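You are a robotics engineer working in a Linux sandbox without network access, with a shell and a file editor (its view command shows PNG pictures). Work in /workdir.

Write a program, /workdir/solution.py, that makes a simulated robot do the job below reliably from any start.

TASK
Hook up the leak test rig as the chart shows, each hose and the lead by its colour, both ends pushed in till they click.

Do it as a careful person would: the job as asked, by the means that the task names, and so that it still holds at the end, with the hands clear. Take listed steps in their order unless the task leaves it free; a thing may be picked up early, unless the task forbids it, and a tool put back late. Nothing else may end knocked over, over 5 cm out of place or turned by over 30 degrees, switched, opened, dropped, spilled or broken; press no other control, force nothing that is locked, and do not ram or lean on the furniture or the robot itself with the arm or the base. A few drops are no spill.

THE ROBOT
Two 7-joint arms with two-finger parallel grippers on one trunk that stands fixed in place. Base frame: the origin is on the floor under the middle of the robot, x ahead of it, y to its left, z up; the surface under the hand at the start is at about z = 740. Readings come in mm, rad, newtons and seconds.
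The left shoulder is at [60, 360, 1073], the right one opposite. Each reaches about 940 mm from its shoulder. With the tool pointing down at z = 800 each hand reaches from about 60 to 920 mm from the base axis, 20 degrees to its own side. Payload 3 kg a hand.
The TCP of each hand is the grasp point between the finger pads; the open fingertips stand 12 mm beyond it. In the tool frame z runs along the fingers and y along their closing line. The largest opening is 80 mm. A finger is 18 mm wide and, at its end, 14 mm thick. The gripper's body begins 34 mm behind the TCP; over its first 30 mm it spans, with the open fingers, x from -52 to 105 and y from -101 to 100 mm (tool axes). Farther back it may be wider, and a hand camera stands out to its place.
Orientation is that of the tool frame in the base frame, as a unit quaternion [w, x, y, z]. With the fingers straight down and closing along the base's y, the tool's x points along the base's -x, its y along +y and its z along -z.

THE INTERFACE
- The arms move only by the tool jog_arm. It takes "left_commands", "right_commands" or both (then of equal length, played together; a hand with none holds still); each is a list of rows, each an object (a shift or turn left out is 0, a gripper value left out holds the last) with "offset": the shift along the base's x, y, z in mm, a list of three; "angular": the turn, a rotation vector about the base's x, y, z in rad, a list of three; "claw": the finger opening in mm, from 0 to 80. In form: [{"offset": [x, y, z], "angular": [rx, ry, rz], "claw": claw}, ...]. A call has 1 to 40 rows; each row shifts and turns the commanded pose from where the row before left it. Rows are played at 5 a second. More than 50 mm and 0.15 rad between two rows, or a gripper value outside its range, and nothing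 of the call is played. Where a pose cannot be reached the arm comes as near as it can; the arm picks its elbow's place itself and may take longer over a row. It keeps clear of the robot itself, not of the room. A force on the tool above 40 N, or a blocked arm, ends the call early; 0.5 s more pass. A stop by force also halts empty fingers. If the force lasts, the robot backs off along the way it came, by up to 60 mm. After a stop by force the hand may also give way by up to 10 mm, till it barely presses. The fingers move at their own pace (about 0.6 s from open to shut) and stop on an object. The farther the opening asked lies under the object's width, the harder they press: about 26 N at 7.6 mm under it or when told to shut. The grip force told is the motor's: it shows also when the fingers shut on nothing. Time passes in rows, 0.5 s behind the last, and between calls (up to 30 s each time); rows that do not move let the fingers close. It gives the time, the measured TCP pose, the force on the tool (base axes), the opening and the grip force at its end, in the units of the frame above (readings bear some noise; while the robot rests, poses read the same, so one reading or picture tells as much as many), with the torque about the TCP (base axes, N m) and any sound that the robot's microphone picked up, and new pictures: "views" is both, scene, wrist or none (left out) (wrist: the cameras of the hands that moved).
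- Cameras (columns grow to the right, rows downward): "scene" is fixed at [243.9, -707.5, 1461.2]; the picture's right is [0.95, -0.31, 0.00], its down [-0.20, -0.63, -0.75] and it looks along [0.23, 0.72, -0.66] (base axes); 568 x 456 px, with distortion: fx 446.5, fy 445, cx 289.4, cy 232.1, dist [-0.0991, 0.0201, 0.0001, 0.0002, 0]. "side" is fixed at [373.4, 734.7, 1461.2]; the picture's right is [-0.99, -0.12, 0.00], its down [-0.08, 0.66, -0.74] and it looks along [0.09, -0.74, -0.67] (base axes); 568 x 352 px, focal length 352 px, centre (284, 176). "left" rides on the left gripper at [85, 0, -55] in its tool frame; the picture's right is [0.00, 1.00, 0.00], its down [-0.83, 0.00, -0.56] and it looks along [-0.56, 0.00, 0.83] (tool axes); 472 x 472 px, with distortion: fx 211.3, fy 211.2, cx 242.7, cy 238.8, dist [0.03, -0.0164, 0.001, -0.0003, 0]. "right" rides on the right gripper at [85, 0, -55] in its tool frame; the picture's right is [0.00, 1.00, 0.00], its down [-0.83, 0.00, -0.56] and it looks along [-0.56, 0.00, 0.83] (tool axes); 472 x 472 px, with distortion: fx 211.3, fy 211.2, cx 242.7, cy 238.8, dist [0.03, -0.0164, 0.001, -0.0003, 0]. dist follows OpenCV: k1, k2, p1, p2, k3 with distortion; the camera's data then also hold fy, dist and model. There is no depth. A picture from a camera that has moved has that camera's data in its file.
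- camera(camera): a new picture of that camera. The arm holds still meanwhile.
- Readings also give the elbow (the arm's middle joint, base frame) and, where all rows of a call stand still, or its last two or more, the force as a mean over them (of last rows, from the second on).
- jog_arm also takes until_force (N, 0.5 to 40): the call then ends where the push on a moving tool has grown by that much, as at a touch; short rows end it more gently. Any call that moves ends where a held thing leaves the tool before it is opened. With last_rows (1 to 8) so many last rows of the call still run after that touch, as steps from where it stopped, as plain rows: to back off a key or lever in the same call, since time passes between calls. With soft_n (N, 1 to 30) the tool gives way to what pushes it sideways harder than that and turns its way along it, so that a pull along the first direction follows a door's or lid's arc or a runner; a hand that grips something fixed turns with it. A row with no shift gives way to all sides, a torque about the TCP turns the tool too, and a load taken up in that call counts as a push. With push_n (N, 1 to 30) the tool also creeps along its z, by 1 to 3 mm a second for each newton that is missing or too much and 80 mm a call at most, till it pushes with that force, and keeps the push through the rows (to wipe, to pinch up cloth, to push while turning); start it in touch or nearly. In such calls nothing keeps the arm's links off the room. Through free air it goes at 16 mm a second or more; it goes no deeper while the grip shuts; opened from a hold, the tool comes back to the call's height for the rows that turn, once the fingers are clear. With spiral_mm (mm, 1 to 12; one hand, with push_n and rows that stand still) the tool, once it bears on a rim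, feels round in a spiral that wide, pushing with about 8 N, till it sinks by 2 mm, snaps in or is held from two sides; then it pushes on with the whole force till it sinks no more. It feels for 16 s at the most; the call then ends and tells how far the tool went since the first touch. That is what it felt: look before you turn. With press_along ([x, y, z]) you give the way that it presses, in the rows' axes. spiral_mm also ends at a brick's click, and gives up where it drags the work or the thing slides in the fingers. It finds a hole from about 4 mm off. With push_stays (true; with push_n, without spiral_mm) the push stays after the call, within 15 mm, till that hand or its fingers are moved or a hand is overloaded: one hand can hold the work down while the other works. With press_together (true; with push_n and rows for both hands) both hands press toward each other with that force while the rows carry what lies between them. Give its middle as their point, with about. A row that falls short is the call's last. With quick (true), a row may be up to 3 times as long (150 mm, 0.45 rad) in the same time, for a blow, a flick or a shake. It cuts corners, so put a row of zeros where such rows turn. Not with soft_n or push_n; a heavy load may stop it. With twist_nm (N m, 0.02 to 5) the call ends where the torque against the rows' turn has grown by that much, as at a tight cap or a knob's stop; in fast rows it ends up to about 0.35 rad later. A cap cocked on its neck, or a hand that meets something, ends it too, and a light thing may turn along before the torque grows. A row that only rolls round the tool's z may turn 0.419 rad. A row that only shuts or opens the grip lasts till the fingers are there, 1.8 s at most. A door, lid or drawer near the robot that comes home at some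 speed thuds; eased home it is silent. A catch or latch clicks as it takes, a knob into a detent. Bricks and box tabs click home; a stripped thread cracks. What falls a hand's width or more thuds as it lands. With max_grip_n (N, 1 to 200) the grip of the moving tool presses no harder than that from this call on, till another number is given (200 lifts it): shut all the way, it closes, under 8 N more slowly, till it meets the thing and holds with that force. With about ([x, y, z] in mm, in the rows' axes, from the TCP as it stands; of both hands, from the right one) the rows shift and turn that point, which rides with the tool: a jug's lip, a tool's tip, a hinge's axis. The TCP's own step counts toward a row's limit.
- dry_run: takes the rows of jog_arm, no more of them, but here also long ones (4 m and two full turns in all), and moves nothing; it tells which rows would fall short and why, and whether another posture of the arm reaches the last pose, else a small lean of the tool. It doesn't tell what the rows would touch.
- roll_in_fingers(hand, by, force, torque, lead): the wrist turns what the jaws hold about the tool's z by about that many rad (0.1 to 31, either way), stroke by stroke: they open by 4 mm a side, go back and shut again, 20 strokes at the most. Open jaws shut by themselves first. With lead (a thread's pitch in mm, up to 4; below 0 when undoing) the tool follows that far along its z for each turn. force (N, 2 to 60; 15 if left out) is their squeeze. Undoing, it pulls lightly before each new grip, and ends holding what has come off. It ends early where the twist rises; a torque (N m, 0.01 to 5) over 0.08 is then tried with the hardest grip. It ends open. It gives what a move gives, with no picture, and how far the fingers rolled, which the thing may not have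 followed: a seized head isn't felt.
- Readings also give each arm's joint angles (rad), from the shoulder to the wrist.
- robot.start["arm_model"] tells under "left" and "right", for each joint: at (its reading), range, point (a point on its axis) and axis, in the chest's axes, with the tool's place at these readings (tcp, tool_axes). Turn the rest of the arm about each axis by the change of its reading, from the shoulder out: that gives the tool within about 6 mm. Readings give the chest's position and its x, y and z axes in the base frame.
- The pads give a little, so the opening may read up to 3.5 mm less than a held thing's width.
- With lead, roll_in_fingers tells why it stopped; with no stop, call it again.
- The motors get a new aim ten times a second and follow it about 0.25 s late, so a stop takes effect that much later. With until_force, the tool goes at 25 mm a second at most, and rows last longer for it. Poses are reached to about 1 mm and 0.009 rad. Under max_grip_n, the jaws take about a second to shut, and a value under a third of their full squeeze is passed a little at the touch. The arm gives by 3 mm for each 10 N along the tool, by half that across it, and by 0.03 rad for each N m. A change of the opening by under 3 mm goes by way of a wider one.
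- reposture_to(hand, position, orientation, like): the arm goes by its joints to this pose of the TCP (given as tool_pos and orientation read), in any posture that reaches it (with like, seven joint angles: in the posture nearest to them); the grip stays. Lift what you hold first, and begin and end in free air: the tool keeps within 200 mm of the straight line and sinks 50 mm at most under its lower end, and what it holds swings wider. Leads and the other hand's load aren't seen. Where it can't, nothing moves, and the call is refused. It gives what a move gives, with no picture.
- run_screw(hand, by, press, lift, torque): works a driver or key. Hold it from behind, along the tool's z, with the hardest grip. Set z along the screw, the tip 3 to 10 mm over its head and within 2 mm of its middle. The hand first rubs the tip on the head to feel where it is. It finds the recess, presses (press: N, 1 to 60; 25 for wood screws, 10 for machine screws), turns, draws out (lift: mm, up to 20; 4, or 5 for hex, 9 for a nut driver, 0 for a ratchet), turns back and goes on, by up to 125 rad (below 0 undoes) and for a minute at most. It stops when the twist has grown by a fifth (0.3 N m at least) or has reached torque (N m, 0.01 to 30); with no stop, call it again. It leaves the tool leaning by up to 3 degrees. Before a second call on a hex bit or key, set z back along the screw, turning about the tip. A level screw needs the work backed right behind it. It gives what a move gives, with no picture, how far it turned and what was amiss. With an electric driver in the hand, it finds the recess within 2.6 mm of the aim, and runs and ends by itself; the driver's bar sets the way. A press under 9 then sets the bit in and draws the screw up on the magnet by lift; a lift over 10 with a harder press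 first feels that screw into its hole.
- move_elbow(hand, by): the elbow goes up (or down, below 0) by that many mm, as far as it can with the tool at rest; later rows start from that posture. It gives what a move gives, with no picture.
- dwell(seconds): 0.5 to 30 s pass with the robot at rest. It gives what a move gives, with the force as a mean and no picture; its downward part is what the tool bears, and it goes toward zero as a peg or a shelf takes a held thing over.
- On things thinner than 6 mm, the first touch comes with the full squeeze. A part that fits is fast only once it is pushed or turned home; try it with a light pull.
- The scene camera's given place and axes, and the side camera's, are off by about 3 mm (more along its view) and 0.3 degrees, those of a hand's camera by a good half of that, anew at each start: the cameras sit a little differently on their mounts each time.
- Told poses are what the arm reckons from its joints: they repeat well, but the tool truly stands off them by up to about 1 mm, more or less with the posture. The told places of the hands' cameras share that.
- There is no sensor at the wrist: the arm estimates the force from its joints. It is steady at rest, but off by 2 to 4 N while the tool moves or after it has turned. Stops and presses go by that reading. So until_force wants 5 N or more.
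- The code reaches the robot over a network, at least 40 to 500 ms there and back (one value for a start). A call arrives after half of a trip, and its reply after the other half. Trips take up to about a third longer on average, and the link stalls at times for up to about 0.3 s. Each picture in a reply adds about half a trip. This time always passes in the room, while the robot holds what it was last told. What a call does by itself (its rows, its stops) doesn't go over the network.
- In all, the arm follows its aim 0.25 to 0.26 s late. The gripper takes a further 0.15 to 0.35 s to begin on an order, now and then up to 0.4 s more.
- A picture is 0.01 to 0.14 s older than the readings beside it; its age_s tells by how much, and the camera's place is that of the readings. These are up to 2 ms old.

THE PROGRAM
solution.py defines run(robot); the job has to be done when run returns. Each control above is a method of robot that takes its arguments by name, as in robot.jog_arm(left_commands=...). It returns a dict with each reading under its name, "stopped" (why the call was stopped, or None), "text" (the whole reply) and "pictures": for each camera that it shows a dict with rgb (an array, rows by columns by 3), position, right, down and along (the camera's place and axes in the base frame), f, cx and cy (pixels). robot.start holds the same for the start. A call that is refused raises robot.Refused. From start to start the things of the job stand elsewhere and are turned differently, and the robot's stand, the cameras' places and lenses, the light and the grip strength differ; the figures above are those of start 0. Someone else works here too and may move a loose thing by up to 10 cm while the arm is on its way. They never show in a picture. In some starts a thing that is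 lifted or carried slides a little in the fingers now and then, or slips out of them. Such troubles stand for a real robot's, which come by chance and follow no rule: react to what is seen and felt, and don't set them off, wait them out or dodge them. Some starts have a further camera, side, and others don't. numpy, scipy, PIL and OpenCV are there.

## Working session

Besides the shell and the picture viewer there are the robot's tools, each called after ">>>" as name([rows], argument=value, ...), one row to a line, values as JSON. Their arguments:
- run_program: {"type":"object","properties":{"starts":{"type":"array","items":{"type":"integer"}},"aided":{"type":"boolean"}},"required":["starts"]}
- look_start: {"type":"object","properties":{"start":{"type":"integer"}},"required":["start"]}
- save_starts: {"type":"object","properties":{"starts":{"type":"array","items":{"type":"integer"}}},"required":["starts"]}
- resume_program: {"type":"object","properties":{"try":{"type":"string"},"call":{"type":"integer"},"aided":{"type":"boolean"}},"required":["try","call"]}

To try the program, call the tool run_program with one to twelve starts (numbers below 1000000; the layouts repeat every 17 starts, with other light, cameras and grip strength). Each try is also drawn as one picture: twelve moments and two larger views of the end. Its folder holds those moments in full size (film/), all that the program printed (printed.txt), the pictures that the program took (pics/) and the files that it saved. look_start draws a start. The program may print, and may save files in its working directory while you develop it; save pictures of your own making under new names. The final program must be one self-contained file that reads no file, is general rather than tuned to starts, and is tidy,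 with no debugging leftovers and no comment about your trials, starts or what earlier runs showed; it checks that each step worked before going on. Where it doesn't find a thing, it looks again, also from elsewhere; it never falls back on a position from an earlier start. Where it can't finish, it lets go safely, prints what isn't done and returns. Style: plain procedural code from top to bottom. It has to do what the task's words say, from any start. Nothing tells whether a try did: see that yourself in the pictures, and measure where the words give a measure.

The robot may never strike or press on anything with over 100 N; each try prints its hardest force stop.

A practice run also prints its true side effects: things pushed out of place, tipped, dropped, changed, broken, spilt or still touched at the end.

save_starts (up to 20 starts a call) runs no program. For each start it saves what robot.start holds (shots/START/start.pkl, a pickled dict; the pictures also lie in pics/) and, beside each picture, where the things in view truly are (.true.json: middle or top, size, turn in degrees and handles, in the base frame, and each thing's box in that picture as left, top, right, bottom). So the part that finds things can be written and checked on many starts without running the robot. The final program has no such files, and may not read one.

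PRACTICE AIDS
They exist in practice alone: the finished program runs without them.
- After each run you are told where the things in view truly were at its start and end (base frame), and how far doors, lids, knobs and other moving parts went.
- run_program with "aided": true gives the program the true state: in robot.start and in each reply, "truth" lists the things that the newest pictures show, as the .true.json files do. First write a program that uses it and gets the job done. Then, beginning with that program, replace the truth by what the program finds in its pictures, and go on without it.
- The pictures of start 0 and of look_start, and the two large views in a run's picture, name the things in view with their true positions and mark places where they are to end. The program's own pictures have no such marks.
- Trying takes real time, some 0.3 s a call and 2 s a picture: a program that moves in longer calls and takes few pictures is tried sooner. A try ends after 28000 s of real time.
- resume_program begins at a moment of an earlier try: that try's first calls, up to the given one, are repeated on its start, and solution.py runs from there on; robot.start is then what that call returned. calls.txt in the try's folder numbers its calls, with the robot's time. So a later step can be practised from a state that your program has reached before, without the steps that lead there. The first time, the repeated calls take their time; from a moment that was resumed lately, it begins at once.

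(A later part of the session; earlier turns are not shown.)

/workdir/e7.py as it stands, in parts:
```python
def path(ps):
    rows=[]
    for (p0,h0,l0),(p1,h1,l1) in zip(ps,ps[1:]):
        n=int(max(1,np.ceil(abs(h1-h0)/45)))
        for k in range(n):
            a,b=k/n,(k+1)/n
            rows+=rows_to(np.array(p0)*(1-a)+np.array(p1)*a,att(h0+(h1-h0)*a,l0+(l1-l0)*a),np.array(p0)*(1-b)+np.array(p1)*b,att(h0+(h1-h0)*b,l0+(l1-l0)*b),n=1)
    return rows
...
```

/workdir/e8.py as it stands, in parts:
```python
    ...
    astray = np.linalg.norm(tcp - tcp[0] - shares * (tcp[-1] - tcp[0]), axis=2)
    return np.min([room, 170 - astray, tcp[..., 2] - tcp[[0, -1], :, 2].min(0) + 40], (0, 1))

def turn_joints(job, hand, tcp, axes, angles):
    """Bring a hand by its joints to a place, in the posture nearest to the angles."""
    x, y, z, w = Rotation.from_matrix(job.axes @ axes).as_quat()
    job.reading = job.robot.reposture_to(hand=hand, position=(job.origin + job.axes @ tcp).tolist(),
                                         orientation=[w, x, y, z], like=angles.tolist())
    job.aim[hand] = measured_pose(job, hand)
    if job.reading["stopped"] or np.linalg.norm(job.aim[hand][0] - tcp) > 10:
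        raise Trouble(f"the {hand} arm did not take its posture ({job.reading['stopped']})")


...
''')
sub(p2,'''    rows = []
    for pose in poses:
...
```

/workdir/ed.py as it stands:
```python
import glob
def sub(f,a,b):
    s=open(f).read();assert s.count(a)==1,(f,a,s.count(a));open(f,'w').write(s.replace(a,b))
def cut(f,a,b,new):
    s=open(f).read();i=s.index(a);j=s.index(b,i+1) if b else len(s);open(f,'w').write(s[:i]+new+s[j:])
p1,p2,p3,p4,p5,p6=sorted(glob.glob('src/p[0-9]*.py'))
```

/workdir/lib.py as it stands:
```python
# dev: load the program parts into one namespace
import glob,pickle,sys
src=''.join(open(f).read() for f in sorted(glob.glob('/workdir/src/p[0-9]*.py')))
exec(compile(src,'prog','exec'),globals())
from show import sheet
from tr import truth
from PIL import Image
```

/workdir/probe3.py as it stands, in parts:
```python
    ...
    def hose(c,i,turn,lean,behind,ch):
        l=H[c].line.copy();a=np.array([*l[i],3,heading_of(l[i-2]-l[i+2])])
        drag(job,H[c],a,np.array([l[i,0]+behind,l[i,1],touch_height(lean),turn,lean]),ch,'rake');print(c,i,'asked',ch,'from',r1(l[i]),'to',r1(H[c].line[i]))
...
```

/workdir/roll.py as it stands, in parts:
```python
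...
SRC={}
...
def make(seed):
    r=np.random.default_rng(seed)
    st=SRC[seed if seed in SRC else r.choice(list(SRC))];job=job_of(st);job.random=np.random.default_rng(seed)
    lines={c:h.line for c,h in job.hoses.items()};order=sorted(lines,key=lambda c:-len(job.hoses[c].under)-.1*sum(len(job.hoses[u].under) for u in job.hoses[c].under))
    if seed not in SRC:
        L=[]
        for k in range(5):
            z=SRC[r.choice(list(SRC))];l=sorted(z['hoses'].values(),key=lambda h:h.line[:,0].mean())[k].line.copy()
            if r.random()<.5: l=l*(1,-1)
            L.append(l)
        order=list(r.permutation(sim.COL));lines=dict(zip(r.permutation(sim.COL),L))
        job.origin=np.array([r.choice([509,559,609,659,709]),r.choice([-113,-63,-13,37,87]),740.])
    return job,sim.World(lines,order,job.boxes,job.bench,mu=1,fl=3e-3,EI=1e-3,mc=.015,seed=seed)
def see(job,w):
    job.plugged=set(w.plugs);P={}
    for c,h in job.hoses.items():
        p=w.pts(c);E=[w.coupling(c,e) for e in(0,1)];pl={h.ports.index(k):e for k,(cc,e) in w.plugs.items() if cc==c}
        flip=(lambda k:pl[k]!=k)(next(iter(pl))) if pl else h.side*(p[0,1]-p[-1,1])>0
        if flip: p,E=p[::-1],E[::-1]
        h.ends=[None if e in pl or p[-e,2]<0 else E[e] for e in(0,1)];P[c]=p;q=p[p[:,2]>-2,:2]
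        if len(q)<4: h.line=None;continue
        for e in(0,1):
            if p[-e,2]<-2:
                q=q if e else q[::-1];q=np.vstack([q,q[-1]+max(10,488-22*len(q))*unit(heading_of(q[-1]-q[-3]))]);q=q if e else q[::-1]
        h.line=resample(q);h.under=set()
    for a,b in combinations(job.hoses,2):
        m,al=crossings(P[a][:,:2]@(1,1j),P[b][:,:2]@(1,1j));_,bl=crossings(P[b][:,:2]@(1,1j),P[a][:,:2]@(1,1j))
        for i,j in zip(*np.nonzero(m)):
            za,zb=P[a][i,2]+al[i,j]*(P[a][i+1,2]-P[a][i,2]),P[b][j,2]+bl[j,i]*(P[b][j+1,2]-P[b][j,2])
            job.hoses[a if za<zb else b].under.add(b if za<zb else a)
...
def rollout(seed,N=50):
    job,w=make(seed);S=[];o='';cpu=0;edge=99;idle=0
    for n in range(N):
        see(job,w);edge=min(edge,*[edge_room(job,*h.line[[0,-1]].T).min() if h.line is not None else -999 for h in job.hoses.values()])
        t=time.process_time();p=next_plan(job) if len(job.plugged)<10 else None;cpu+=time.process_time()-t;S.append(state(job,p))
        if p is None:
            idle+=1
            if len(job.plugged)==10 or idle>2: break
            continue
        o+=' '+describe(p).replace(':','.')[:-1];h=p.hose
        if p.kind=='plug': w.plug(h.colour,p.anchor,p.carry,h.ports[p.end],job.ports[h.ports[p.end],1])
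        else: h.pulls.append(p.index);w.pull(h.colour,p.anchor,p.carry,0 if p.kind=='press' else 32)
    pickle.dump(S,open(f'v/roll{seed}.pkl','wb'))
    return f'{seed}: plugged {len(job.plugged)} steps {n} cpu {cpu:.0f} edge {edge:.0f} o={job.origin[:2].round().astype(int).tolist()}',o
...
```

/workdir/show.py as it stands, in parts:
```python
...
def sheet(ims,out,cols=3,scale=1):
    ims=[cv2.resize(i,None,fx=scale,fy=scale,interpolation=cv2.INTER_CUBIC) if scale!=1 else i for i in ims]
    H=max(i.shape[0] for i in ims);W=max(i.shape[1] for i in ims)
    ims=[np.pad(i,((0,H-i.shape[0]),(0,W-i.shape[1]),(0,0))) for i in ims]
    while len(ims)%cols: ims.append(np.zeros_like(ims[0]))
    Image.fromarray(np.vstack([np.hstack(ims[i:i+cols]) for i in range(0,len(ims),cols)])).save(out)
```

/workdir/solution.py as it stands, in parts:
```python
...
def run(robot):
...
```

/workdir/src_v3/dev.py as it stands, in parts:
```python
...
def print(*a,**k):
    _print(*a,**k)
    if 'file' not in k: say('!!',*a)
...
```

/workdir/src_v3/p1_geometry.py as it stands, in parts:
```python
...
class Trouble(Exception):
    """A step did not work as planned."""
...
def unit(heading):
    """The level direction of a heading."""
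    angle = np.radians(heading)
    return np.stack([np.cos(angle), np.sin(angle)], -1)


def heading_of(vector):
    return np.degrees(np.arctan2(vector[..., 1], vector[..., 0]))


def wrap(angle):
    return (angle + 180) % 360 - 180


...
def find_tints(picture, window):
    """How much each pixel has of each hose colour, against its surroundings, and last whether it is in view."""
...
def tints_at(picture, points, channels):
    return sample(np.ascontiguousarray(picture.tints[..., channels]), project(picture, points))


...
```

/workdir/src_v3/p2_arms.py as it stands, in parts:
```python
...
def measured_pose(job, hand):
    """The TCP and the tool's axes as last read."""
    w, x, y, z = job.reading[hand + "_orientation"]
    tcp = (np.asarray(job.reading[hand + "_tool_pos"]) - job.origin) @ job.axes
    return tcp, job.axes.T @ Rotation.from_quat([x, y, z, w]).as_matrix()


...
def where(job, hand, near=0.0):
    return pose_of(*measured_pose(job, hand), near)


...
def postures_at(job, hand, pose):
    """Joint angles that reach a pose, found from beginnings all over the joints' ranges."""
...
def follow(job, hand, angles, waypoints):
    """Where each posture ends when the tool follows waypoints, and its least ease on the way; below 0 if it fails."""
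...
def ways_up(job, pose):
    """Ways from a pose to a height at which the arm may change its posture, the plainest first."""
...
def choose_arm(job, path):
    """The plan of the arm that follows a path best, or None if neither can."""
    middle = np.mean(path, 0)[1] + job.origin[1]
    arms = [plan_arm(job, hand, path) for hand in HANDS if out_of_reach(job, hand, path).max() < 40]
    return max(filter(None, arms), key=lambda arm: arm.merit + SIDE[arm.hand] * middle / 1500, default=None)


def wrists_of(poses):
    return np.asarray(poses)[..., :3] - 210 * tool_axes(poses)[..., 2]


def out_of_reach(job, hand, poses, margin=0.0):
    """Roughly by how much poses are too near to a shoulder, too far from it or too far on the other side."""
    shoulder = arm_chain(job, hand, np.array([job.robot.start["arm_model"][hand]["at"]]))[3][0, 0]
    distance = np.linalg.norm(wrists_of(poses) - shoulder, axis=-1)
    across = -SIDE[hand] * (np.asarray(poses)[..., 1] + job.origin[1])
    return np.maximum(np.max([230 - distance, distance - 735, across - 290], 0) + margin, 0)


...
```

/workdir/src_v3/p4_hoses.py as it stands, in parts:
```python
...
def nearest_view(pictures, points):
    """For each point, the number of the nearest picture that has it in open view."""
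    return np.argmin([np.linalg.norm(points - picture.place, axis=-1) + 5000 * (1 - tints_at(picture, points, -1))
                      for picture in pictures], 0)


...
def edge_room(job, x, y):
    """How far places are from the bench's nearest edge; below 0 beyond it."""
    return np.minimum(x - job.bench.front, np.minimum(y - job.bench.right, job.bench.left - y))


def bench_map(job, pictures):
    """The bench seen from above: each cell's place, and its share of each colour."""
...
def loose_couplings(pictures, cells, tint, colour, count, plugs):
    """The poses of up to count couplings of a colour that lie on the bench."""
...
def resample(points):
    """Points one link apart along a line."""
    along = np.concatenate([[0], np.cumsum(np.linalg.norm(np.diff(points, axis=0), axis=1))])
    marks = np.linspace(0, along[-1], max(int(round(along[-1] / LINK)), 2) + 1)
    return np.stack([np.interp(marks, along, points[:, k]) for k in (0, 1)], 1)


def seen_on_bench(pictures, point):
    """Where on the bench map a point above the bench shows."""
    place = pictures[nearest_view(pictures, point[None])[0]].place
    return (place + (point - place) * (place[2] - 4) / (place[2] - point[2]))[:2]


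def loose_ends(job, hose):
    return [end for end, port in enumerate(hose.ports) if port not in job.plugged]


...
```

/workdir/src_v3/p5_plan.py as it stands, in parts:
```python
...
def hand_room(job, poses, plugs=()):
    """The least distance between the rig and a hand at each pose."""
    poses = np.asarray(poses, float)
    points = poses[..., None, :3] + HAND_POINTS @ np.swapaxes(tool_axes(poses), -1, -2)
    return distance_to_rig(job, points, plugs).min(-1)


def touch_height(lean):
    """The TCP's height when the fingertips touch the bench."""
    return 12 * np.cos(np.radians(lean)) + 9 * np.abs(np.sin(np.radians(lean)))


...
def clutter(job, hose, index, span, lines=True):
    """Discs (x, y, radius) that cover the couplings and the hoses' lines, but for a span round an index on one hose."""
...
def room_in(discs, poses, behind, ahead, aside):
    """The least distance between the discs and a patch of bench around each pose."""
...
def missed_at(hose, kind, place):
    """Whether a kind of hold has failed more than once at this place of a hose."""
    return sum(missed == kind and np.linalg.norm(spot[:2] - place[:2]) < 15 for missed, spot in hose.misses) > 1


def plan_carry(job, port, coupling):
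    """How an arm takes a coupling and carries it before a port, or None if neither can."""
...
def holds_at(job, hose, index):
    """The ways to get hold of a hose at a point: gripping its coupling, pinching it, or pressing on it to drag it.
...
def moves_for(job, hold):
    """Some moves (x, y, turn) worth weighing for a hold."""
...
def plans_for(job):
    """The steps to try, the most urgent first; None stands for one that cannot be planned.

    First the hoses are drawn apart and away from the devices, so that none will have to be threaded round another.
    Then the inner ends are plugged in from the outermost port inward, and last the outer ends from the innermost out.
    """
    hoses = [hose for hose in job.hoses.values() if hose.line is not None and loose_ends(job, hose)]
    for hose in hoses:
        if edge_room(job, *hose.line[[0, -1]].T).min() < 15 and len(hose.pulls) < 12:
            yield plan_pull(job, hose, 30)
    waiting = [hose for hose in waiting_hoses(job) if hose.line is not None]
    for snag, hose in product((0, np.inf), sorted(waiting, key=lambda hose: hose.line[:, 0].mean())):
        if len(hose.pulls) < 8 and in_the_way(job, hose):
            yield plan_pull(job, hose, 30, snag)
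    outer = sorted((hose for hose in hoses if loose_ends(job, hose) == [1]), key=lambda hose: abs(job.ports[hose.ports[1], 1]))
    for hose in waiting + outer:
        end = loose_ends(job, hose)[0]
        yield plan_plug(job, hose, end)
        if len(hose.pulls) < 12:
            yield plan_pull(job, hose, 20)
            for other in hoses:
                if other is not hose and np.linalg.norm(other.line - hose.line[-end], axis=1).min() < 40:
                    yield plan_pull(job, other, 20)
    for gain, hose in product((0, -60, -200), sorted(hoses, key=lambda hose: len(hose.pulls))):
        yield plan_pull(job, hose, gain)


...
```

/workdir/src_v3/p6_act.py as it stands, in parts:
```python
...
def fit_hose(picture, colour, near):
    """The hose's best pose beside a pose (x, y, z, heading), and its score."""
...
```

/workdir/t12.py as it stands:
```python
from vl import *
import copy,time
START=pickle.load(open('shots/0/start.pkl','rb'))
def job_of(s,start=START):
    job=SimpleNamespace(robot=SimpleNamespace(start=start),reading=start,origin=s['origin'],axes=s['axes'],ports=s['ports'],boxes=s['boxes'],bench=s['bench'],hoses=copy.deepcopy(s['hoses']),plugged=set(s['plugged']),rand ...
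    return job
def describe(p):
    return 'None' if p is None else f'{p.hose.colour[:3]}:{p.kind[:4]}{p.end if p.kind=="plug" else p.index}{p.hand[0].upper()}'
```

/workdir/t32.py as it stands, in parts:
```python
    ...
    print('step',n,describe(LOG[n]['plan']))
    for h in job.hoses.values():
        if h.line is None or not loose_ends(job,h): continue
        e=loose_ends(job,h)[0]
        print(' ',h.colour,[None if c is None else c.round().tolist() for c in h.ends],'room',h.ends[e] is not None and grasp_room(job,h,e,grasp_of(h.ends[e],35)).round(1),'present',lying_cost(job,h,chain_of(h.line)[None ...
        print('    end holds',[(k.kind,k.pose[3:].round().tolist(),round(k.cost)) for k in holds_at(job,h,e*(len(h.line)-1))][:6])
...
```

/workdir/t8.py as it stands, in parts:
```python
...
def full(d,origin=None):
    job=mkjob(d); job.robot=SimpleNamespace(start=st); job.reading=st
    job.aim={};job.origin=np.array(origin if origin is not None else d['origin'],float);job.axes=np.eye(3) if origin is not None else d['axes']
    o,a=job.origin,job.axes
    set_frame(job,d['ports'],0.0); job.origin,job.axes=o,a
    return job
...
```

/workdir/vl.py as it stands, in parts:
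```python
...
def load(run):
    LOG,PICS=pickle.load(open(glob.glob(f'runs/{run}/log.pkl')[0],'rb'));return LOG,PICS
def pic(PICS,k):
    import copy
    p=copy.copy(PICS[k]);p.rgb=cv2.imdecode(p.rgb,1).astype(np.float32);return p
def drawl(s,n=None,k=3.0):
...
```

```bash
cd /workdir && python - <<'E'
s=open('e8.py').read()
s=s[:s.index("sub(p2,'''    rows = []")]
s=s.replace('''    job.aim[hand] = measured_pose(job, hand)
    if job.reading["stopped"] or np.linalg.norm(job.aim[hand][0] - tcp) > 10:
        raise Trouble(f"the {hand} arm did not take its posture ({job.reading['stopped']})")
''','''    if job.reading["stopped"]:
        jog(job, hand, [{"offset": [-15, 0, 25]}] * 3)
    job.aim[hand] = measured_pose(job, hand)
    if np.linalg.norm(job.aim[hand][0] - tcp) > 10:
        raise Trouble(f"the {hand} arm did not take its posture")
''').replace("return np.min([room, 170 - astray, tcp[..., 2] - tcp[[0, -1], :, 2].min(0) + 40], (0, 1))",
"return np.min([room, 170 - astray, tcp[..., 2] - tcp[[0, -1], :, 2].min(0) + 40], 0)[1:].min(0)")
s+='''
# --- perception
sub(p4,"""    tints[(cells[..., 0] > 6) & (np.abs(cells[..., 1]) < job.ports[0, 1] + 130)] = 0
""","""    for front, beyond in ((4, 52), (60, 130)):
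        tints[(cells[..., 0] > front) & (np.abs(cells[..., 1]) < job.ports[0, 1] + beyond)] = 0
""")
sub(p4,"""    total, before = dijkstra(graph, False, np.linalg.norm(places - start, axis=1).argmin(), True)
    if end is None:
        way = [np.argmax(total * (total < 5 * HOSE) * (tint.ravel() > 0.6))]
""","""    total, before = dijkstra(graph, False, np.linalg.norm(places - start, axis=1).argmin(), True)
    if end is None:
        back = np.where(before < 0, number.ravel(), before)
        gone = np.linalg.norm(places - places[back], axis=1)
        for _ in range(9):
            gone, back = gone + gone[back], back[back]
        way = [np.argmax((gone - total / 5) * (gone < 1.2 * HOSE) * (tint.ravel() > 0.6))]
""")
sub(p4,"""def find_hose(""",\'\'\'def raise_line(job, hose, pictures, mapped):
    """Correct the line of a hose that sinks from its plugs to the bench, and so shows shifted on the bench's map."""
    flat, along = np.insert(hose.line, 2, 4, 1), LINK * np.arange(len(hose.line))
    eyes = np.array([picture.place for picture in mapped])[nearest_view(mapped, flat)]
    from_plug = np.min([way for port, way in zip(hose.ports, (along, along[::-1])) if port in job.plugged], 0)
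    heights = np.clip(PORT_HEIGHT + 5 - np.outer((0.22, 0.19, 0.25, 0.16, 0.28, 0.13, 0.1), from_plug), 4, PORT_HEIGHT)
    lines = flat + (eyes - flat) * ((heights - 4) / (eyes[:, 2] - 4))[..., None]
    fits = sum(tints_at(picture, lines, COLOURS.index(hose.colour)).sum(1) for picture in pictures)
    line = resample(lines[np.argmax(fits - 0.2 * np.arange(len(lines)))])
    hose.line, hose.heights = line[:, :2], line[:, 2]


def find_hose(\'\'\')
sub(p4,"for k in (0, 1)], 1)\\n\\n\\ndef seen","for k in range(points.shape[1])], 1)\\n\\n\\ndef seen")
sub(p4,"def find_hose(job, hose, pictures, cells, tints):","def find_hose(job, hose, pictures, mapped, cells, tints):")
sub(p4,"""    loose = loose_couplings(pictures, cells, tint, hose.colour, 2 - len(plugs),
                            [seen_on_bench(pictures, plug""","""    loose = loose_couplings(mapped, cells, tint, hose.colour, 2 - len(plugs),
                            [seen_on_bench(mapped, plug""")
sub(p4,"[seen_on_bench(pictures, plug - (BODY + FERRULE","[seen_on_bench(mapped, plug - (BODY + FERRULE")
sub(p4,"    hose.line = way\\n","    hose.line, hose.heights = way, np.full(len(way), 4.0)\\n")
sub(p4,"    return len(tails) == 2\\n","    if plugs:\\n        raise_line(job, hose, pictures, mapped)\\n    return len(tails) == 2\\n")
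sub(p4,"find_hose(job, hose, *maps","find_hose(job, hose, pictures, *maps")
sub(p3,"ends=[], line=None, under=set(), pulls=[], misses=[])","ends=[], line=None, heights=None, under=set(), pulls=[], tries=[])")
# --- holds
cut(p5,'def missed_at(','def plan_carry(',\'\'\'def tried_at(hose, kind, place):
    """Whether a kind of hold has been tried more than once at this place of a hose."""
    return sum(tried == kind and np.linalg.norm(spot[:2] - place[:2]) < 15 for tried, spot in hose.tries) > 1


\'\'\')
s=open(p5).read().replace('missed_at','tried_at');open(p5,'w').write(s)
cut(p5,'def holds_at(','def moves_for(',\'\'\'def holds_at(job, hose, index):
    """The ways to get hold of a hose at a point: gripping its coupling, pinching it, or pressing on it to drag it.

    Upright fingers that grip a coupling may stand on other hoses.
    """
    line, height, at_end, holds = hose.line, hose.heights[index], index in (0, len(hose.line) - 1), []
    anchor = hose.ends[index > 0] if at_end else np.array([*line[index], height, heading_of(line[index - 2] - line[index + 2])])
    if anchor is None or edge_room(job, *anchor[:2]) < 8:
        return []
    everything, couplings = (clutter(job, hose, index, 7 if at_end else 4, lines) for lines in (True, False))

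    def add(kind, turn, lean, behind, gap, cost):
        pose = np.array([*anchor[:2] - behind * unit(turn), touch_height(lean), wrap(turn), lean])
        free, raised = (room_in(discs, pose, 11, 11, gap / 2 + 14) + 3 * (kind == "press") for discs in (everything, couplings))
        if free < 1 and kind == "grip" and lean == 0:
            free, cost = raised, cost + 25
        room = hand_room(job, pose)
        if room > (3 if kind == "press" else 7) and free > 1 and not tried_at(hose, kind, anchor):
            holds.append(SimpleNamespace(kind=kind, hose=hose, index=index, at_end=at_end, anchor=anchor, pose=pose, gap=gap,
                                         cost=cost + 2 * max(9 - free, 0) + max(15 - room, 0) + height - 4))

    for skew, flip in product((0, 20, -20, 40, -40), (0, 180)):
        if not at_end:
            add("pinch", anchor[3] + skew + flip, 0, 0, 14 + height / 2 + abs(skew) / 2.2, 20 + abs(skew) / 2)
        elif abs(skew) < 30:
            for lean in (0, 35):
                add("grip", anchor[3] + skew + flip, lean, lean / 12, 26 + abs(skew) / 2, abs(skew) / 2 + lean / 10)
    if not at_end and height < 8:
        leaning = [(180, -20), (180, -29), (0, 35), (0, 43)] if anchor[0] > -110 else []
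        for turn, lean in [(anchor[3] + 90, 0), (anchor[3] - 90, 0), *leaning]:
            add("press", turn, lean, 5 * np.sin(np.radians(lean)), 0, 55 + abs(lean) / 3)
    return holds


def holds_for(job, hose):
    """The best hold that an arm can reach on each stretch of a hose, not close to a plugged end."""
    margins = [17 if port in job.plugged else 4 for port in hose.ports]
    inner = np.arange(margins[0], len(hose.line) - margins[1])
    for stretch in [[0], [len(hose.line) - 1], *np.array_split(inner, len(inner) // 6 + 1)]:
        holds = sorted((hold for index in stretch for hold in holds_at(job, hose, index)), key=lambda hold: hold.cost)
        for hold in holds[:2] + holds[2::max(len(holds) // 5, 1)]:
            if choose_arm(job, [hold.pose, hold.pose + (0, 0, 10, 0, 0)]):
                hold.cost += 25 * sum(abs(hold.index - index) < 8 for index in hose.pulls[-4:])
                yield hold
                break


\'\'\')
# --- acting
sub(p6,"""    highest = (24 if plan.at_end else 14) if plan.kind == "press" else 8 if (plan.kind, pose[4]) == ("grip", 0) else 3.5
""","""    highest = 14 if plan.kind == "press" else 8 if (plan.kind, pose[4]) == ("grip", 0) else 3.5
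""")
sub(p6,"""(-2 if plan.kind == "press" else 1)""","""(-2 if plan.kind == "press" else max(plan.anchor[2] - 12, 1))""")
sub(p6,"""        if "snap" in job.heard and where(job, hand)[0] > home[0] - 8:
            return
""","""        if "snap" in job.heard and where(job, hand)[0] > home[0] - 8:
            jog(job, hand, [{"offset": [0, 0, 0]}] * 5, push_n=12, press_along=inward)
            return
""")
sub(p6,"    if pose[2] > HIGH - 30:\\n","    if pose[2] > HIGH - 50:\\n")
sub(p6,"""                hand, idle = plan.hand, 0
""","""                hand, idle = plan.hand, 0
                plan.hose.tries.append((plan.kind, plan.anchor))
""")
sub(p6,"""        except Trouble as trouble:
            print("Looking again:", trouble)
            if plan:
                plan.hose.misses.append((plan.kind, plan.anchor))
""","""        except (Trouble, job.robot.Refused) as trouble:
            print("Looking again:", trouble)
""")
sub(p6,"hose.misses.clear()","hose.tries.clear()")
sub(p6,"        plan, idle = None, idle + 1\\n","        idle += 1\\n")
'''
open('e8.py','w').write(s)
E
python e8.py && python - <<'E'
import sys;sys.path.insert(0,'/workdir')
from ed import *
sub('t12.py',"    return job\n","    for h in job.hoses.values():\n        if not hasattr(h,'tries'): h.tries=[];h.heights=None if h.line is None else np.full(len(h.line),4.)\n    return job\n")
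sub('roll.py',"h.line=resample(q);h.under=set()","""h.line=resample(q);h.under=set();al=10*np.arange(len(h.line))
        h.heights=np.clip(55-.22*np.min([al*0+999]+[w for e,w in enumerate((al,al[::-1])) if e in pl],0),4,50)""")
sub('roll.py',"h=p.hose\n","h=p.hose;h.tries.append((p.kind,p.anchor))\n")
sub('roll.py',"            continue\n        o+=","            for h in job.hoses.values(): h.tries.clear()\n            continue\n        o+=")
E
cat > t35.py <<'E'
# re-run perception on logged surveys: python t35.py RUN step.. -> v/a.png
from t12 import *
ims=[]
for arg in sys.argv[1:]:
    r,*steps=arg.split(':');LOG,PICS=load(r)
    for n in map(int,steps):
        s=LOG[n];job=job_of(s);k=s['npic']
        while abs(PICS[k-3].place[1])>20 or abs(PICS[k-3].place[2]-300)>9: k-=1
        P=[find_tints(pic(PICS,k+o),51) for o in(-3,-2,-1)]
        maps=[(v,*bench_map(job,v)) for v in (P,P[:1])]
        seen=[find_hose(job,h,P,*maps[not loose_ends(job,h)]) for h in job.hoses.values()]
        print(r,n,seen,[(len(h.line),h.heights[min(20,len(h.line)-1)].round()) for h in job.hoses.values()])
        ims.append(drawl(dict(s,hoses=job.hoses,plan=None),f'{r[-2:]}/{n}'))
sheet(ims,'v/a.png',4,.9)
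E
OMP_NUM_THREADS=1 python t35.py 018_start74:13:14:17:20:23:26:27:29 018_start76:15:19:23:25
```

```text
018_start74 13 [True, True, True, True, True] [(50, np.float64(4.0)), (50, np.float64(4.0)), (50, np.float64(4.0)), (50, np.float64(4.0)), (47, np.float64(4.0))]
018_start74 14 [True, True, True, True, True] [(50, np.float64(4.0)), (50, np.float64(4.0)), (48, np.float64(8.0)), (50, np.float64(4.0)), (47, np.float64(4.0))]
018_start74 17 [True, True, True, True, True] [(48, np.float64(20.0)), (47, np.float64(7.0)), (47, np.float64(4.0)), (47, np.float64(4.0)), (47, np.float64(4.0))]
018_start74 20 [True, True, True, True, True] [(48, np.float64(20.0)), (47, np.float64(7.0)), (48, np.float64(4.0)), (47, np.float64(4.0)), (47, np.float64(4.0))]
018_start74 23 [True, True, True, True, True] [(46, np.float64(6.0)), (47, np.float64(7.0)), (45, np.float64(5.0)), (47, np.float64(4.0)), (47, np.float64(4.0))]
018_start74 26 [True, True, True, True, True] [(47, np.float64(5.0)), (47, np.float64(4.0)), (45, np.float64(5.0)), (45, np.float64(12.0)), (48, np.float64(16.0))]
018_start74 27 [True, True, True, True, True] [(44, np.float64(20.0)), (47, np.float64(4.0)), (45, np.float64(7.0)), (45, np.float64(12.0)), (48, np.float64(16.0))]
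018_start74 29 [True, True, True, True, True] [(44, np.float64(14.0)), (47, np.float64(4.0)), (45, np.float64(7.0)), (45, np.float64(12.0)), (47, np.float64(10.0))]
018_start76 15 [True, True, True, True, True] [(48, np.float64(20.0)), (47, np.float64(13.0)), (47, np.float64(4.0)), (47, np.float64(7.0)), (48, np.float64(5.0))]
018_start76 19 [True, True, True, True, True] [(48, np.float64(20.0)), (47, np.float64(6.0)), (48, np.float64(4.0)), (45, np.float64(7.0)), (45, np.float64(5.0))]
018_start76 23 [True, True, False, True, True] [(47, np.float64(5.0)), (45, np.float64(13.0)), (48, np.float64(13.0)), (45, np.float64(4.0)), (45, np.float64(5.0))]
018_start76 25 [True, True, False, True, True] [(47, np.float64(5.0)), (45, np.float64(13.0)), (48, np.float64(13.0)), (45, np.float64(4.0)), (45, np.float64(5.0))]
```

View /workdir/v/a.png

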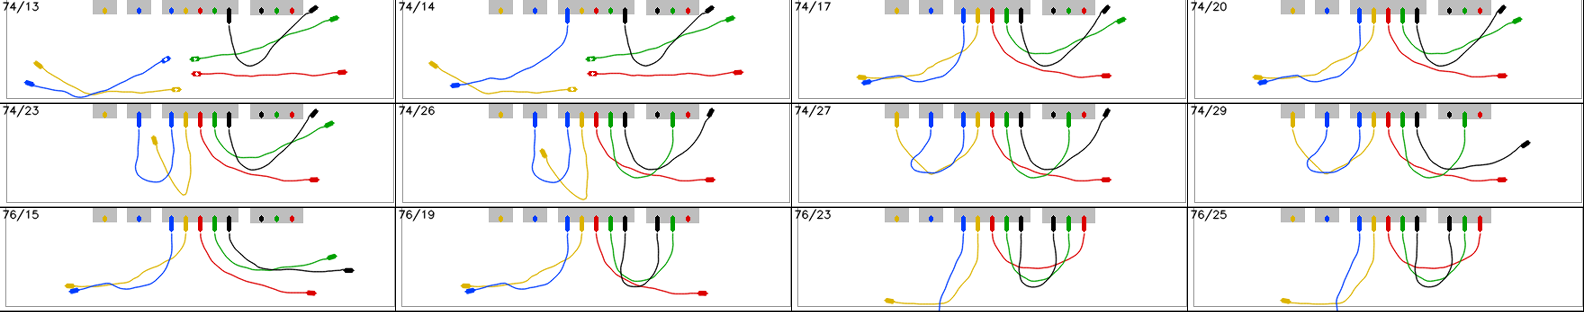

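```bash
cd /workdir && cat > t36.py <<'E'
from t12 import *
for r,steps in (('018_start74',(17,18,20)),('018_start76',(14,15,20,23,25)),('018_start71',(21,))):
    LOG,PICS=load(r)
    for n in steps:
        s=LOG[n];job=job_of(s);k=s['npic'];C=find_tints(pic(PICS,k),85)
        while abs(PICS[k-3].place[1])>20 or abs(PICS[k-3].place[2]-300)>9: k-=1
        P=[find_tints(pic(PICS,k+o),51) for o in(-3,-2,-1)]
        h=job.hoses[s['plan'].hose.colour];find_hose(job,h,P,P,*bench_map(job,P))
        i0=np.linalg.norm(h.line-s['plan'].anchor[:2],axis=1).argmin();o=''
        for i in (i0-3,i0,i0+3):
            a=np.array([*h.line[i],h.heights[i],heading_of(h.line[i-2]-h.line[i+2])]);f,sc=fit_hose(C,h.colour,a)
            o+=f' | {i} z{a[2]:.0f} off {(f-a)[:2]@unit(a[3]+90):.1f} {sc:.2f}'
        print(r,n,o)
E
OMP_NUM_THREADS=1 python t36.py; cat > t37.py <<'E'
import cProfile,pstats,roll
cProfile.run('print(roll.rollout(100,12))','v/prof')
pstats.Stats('v/prof').sort_stats('cumtime').print_stats(28)
E
OMP_NUM_THREADS=1 python t37.py | cut -c1-130 | grep -v '^$' | head -42
```

```text
018_start74 17  | 15 z28 off -0.0 0.85 | 18 z23 off -0.8 0.82 | 21 z18 off -0.6 0.79
018_start74 18  | 24 z14 off 0.5 0.90 | 27 z10 off -0.9 0.85 | 30 z5 off -3.5 0.79
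018_start74 20  | 14 z29 off 0.1 0.85 | 17 z25 off -0.3 0.84 | 20 z20 off -0.4 0.81
018_start76 14  | 15 z28 off 0.4 0.84 | 18 z23 off -0.3 0.79 | 21 z18 off -0.3 0.82
018_start76 15  | 19 z22 off -0.5 0.86 | 22 z17 off -0.0 0.90 | 25 z14 off -1.4 0.84
018_start76 20  | 15 z28 off 1.5 0.92 | 18 z23 off 0.7 0.86 | 21 z18 off 0.3 0.80
018_start76 23  | 18 z16 off -0.9 0.04 | 21 z11 off 0.1 0.01 | 24 z5 off -8.8 0.11
018_start76 25  | 20 z13 off -9.7 0.84 | 23 z7 off -8.2 0.88 | 26 z4 off -1.1 0.94
018_start71 21  | 17 z4 off -7.3 0.56 | 20 z4 off -1.8 0.77 | 23 z4 off -2.3 0.89
('100: plugged 3 steps 11 cpu 178 edge 60 o=[509, -13]', ' gre.grip49 bla.pinc41 yel.grip0 blu.pres16 red.pres16 red.grip49 red.gr
Wed Dec 23 05:20:36 2026    v/prof
         50071825 function calls (50043237 primitive calls) in 197.673 seconds
   Ordered by: cumulative time
   List reduced from 396 to 28 due to restriction <28>
   ncalls  tottime  percall  cumtime  percall filename:lineno(function)
       12    0.012    0.001  177.711   14.809 prog:1264(next_plan)
       23    0.000    0.000  177.699    7.726 {built-in method builtins.next}
       31    0.002    0.000  177.699    5.732 prog:1237(plans_for)
       15    0.023    0.002  174.454   11.630 prog:1204(plan_pull)
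       12    0.108    0.009  148.616   12.385 prog:1184(pull_options)
      131    0.005    0.000  137.946    1.053 prog:333(choose_arm)
      226    0.013    0.000  137.796    0.610 prog:316(plan_arm)
     2318    2.329    0.001  121.120    0.052 prog:264(follow)
      444    0.125    0.000  118.728    0.267 prog:303(best_ways_up)
      109    0.007    0.000  113.821    1.044 prog:1008(holds_for)
    69022   16.408    0.000   78.919    0.001 prog:218(step_to)
   139018   34.353    0.000   56.775    0.000 prog:200(arm_chain)
    35247    3.009    0.000   37.328    0.001 prog:246(ease_of)
     1529   19.565    0.013   19.565    0.013 {built-in method mujoco._functions.mj_step}
    47976   10.085    0.000   19.487    0.000 prog:454(distance_to_rig)
       31    0.002    0.000   16.948    0.547 prog:933(plan_carry)
       12    0.270    0.023   14.601    1.217 /workdir/sim.py:44(carry)
       97    0.580    0.006   14.577    0.150 prog:1087(snag_cost)
454279/448050    2.578    0.000   14.511    0.000 {built-in method builtins.sum}
     1235   12.098    0.010   14.027    0.011 prog:786(crossings)
       44    0.000    0.000   13.787    0.313 prog:956(can_carry)
      226    0.065    0.000   13.500    0.060 prog:235(postures_at)
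        8    0.001    0.000   12.613    1.577 /workdir/sim.py:58(pull)
       26    0.000    0.000   10.972    0.422 prog:1218(<genexpr>)
      109    0.008    0.000    9.870    0.091 prog:1173(lying_cost)
```

```bash
cd /workdir && python - <<'E'
from ed import *
sub(p2,'''def wrists_of(''','''def can_reach(job, pose):
    """Whether either arm can come down to a pose."""
    for hand in HANDS:
        angles = postures_at(job, hand, pose) if out_of_reach(job, hand, pose) < 40 else []
        if len(angles) and any(follow(job, hand, angles, [pose, *way])[1].max() > 0 for way in ways_up(job, pose)):
            return True
    return False


def wrists_of(''')
sub(p5,"if choose_arm(job, [hold.pose, hold.pose + (0, 0, 10, 0, 0)]):","if can_reach(job, hold.pose):")
sub(p5,"    for hose in waiting + outer:\n","    for hose in (outer + waiting if SEQ else waiting + outer):\n")
sub('lib.py',"from show import","import os;SEQ=int(os.environ.get('SEQ',1))\nfrom show import")
sub('roll.py',"f'v/roll{seed}.pkl'","f'v/roll{seed}{os.environ.get(\"TAG\",\"\")}.pkl'")
E
cat vr.py; (OMP_NUM_THREADS=1 SEQ=1 TAG=s python roll.py $(seq 100 131) v > v/r2s.txt 2>&1; OMP_NUM_THREADS=1 SEQ=0 TAG=i python roll.py $(seq 100 131) v > v/r2i.txt 2>&1 ) > /dev/null 2>&1 &
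sleep 560; cut -c1-60 v/r2s.txt
```

```text
# python vr.py seed:a:b ...
from vl import *
ims=[]
for arg in sys.argv[1:]:
    s,a,b=map(int,arg.split(':'));S=pickle.load(open(f'v/roll{s}.pkl','rb'))
    ims+=[drawl(x,f'{s}/{n}') for n,x in enumerate(S) if a<=n<=b]
sheet(ims,'v/a.png',4,.9)
100: plugged 10 steps 23 cpu 93 edge 50 o=[509, -13]  gre.gr
101: plugged 10 steps 34 cpu 137 edge 14 o=[609, -13]  blu.g
102: plugged 10 steps 22 cpu 70 edge 15 o=[659, 87]  gre.gri
103: plugged 9 steps 26 cpu 66 edge 15 o=[609, -113]  blu.gr
104: plugged 10 steps 34 cpu 103 edge -227 o=[709, 37]  gre.
105: plugged 10 steps 28 cpu 99 edge 2 o=[559, -63]  red.pin
107: plugged 10 steps 21 cpu 53 edge 22 o=[659, -113]  yel.g
```

```bash
cd /workdir && sed -i 's/s,a,b=map(int,arg.split(.:.));/s,a,b=arg.split(":");a,b=int(a),int(b);/' vr.py && python vr.py 103s:0:25 104s:10:23; cut -c1-60 v/r2s.txt | tail -n +8
```

```text
(no output)
```

View /workdir/v/a.png

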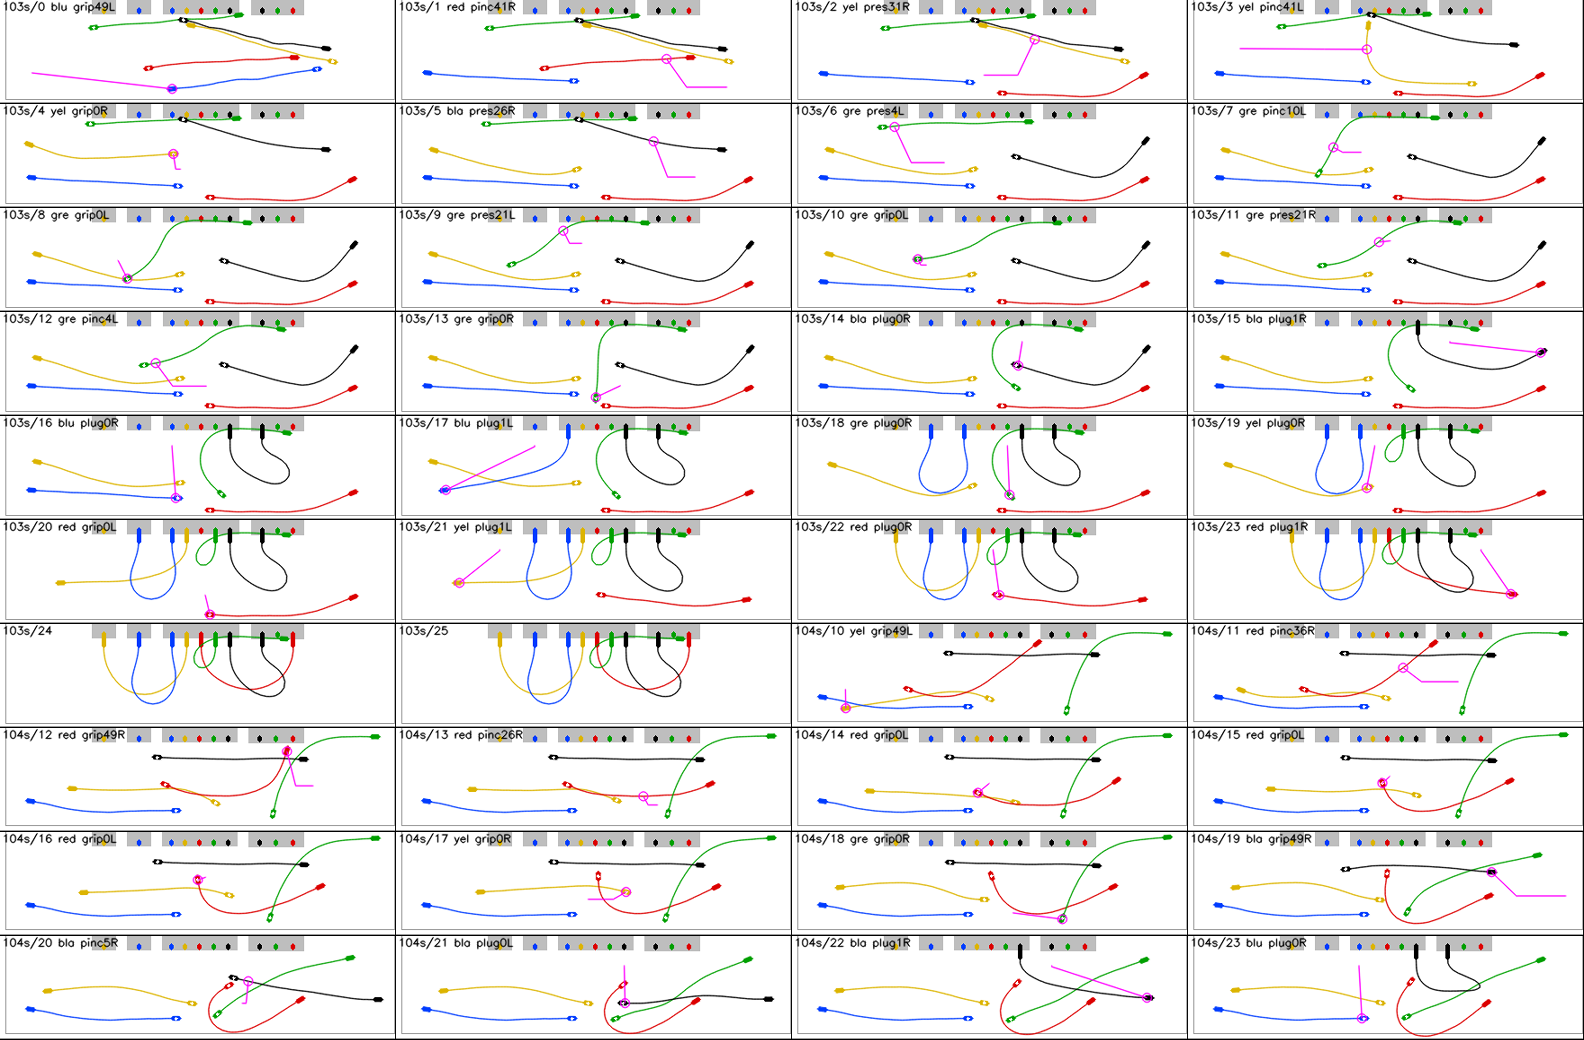

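```bash
cd /workdir && cp -r src src_t1 && sed -i "s#glob.glob('/workdir/src/p\[0-9\]\*.py')#glob.glob('/workdir/'+__import__('os').environ.get('SRC','src' if __import__('os').environ.get('TAG')!='i' else 'src_t1')+'/p[0-9]*.py')#" lib.py && cat lib.py
sleep 570; cut -c1-60 v/r2s.txt | tail -n +8
```

```text
# dev: load the program parts into one namespace
import glob,pickle,sys
src=''.join(open(f).read() for f in sorted(glob.glob('/workdir/'+__import__('os').environ.get('SRC','src' if __import__('os').environ.get('TAG')!='i' else 'src_t1')+'/p[0-9]*.py')))
exec(compile(src,'prog','exec'),globals())
import os;SEQ=int(os.environ.get('SEQ',1))
from show import sheet
from tr import truth
from PIL import Image
108: plugged 10 steps 28 cpu 72 edge 32 o=[709, -113]  gre.g
106: plugged 8 steps 42 cpu 156 edge -999 o=[509, 87]  bla.g
109: plugged 10 steps 24 cpu 106 edge -28 o=[559, 37]  yel.g
110: plugged 10 steps 25 cpu 113 edge 52 o=[509, 87]  gre.pi
112: plugged 10 steps 22 cpu 66 edge 9 o=[609, -63]  bla.gri
111: plugged 10 steps 30 cpu 143 edge 29 o=[509, 87]  gre.gr
113: plugged 10 steps 28 cpu 102 edge 28 o=[509, -113]  red.
114: plugged 7 steps 31 cpu 116 edge -999 o=[659, -13]  bla.
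115: plugged 10 steps 24 cpu 71 edge 42 o=[609, -113]  gre.g
```

```bash
cd /workdir && sleep 575; sleep 0; cut -c1-60 v/r2s.txt | tail -n +17
```

```text
116: plugged 10 steps 22 cpu 61 edge 41 o=[709, 87]  red.gri
118: plugged 10 steps 30 cpu 107 edge 2 o=[559, -13]  yel.gr
117: plugged 10 steps 44 cpu 149 edge 35 o=[709, -113]  yel.
119: plugged 10 steps 22 cpu 109 edge 52 o=[509, -13]  blu.g
120: plugged 10 steps 23 cpu 97 edge 35 o=[509, -13]  yel.gr
121: plugged 10 steps 31 cpu 141 edge 38 o=[609, -63]  yel.g
122: plugged 10 steps 29 cpu 140 edge 41 o=[559, 37]  bla.pi
```

```bash
cd /workdir && python vr.py 106s:0:27 114s:0:15
```

```text
(no output)
```

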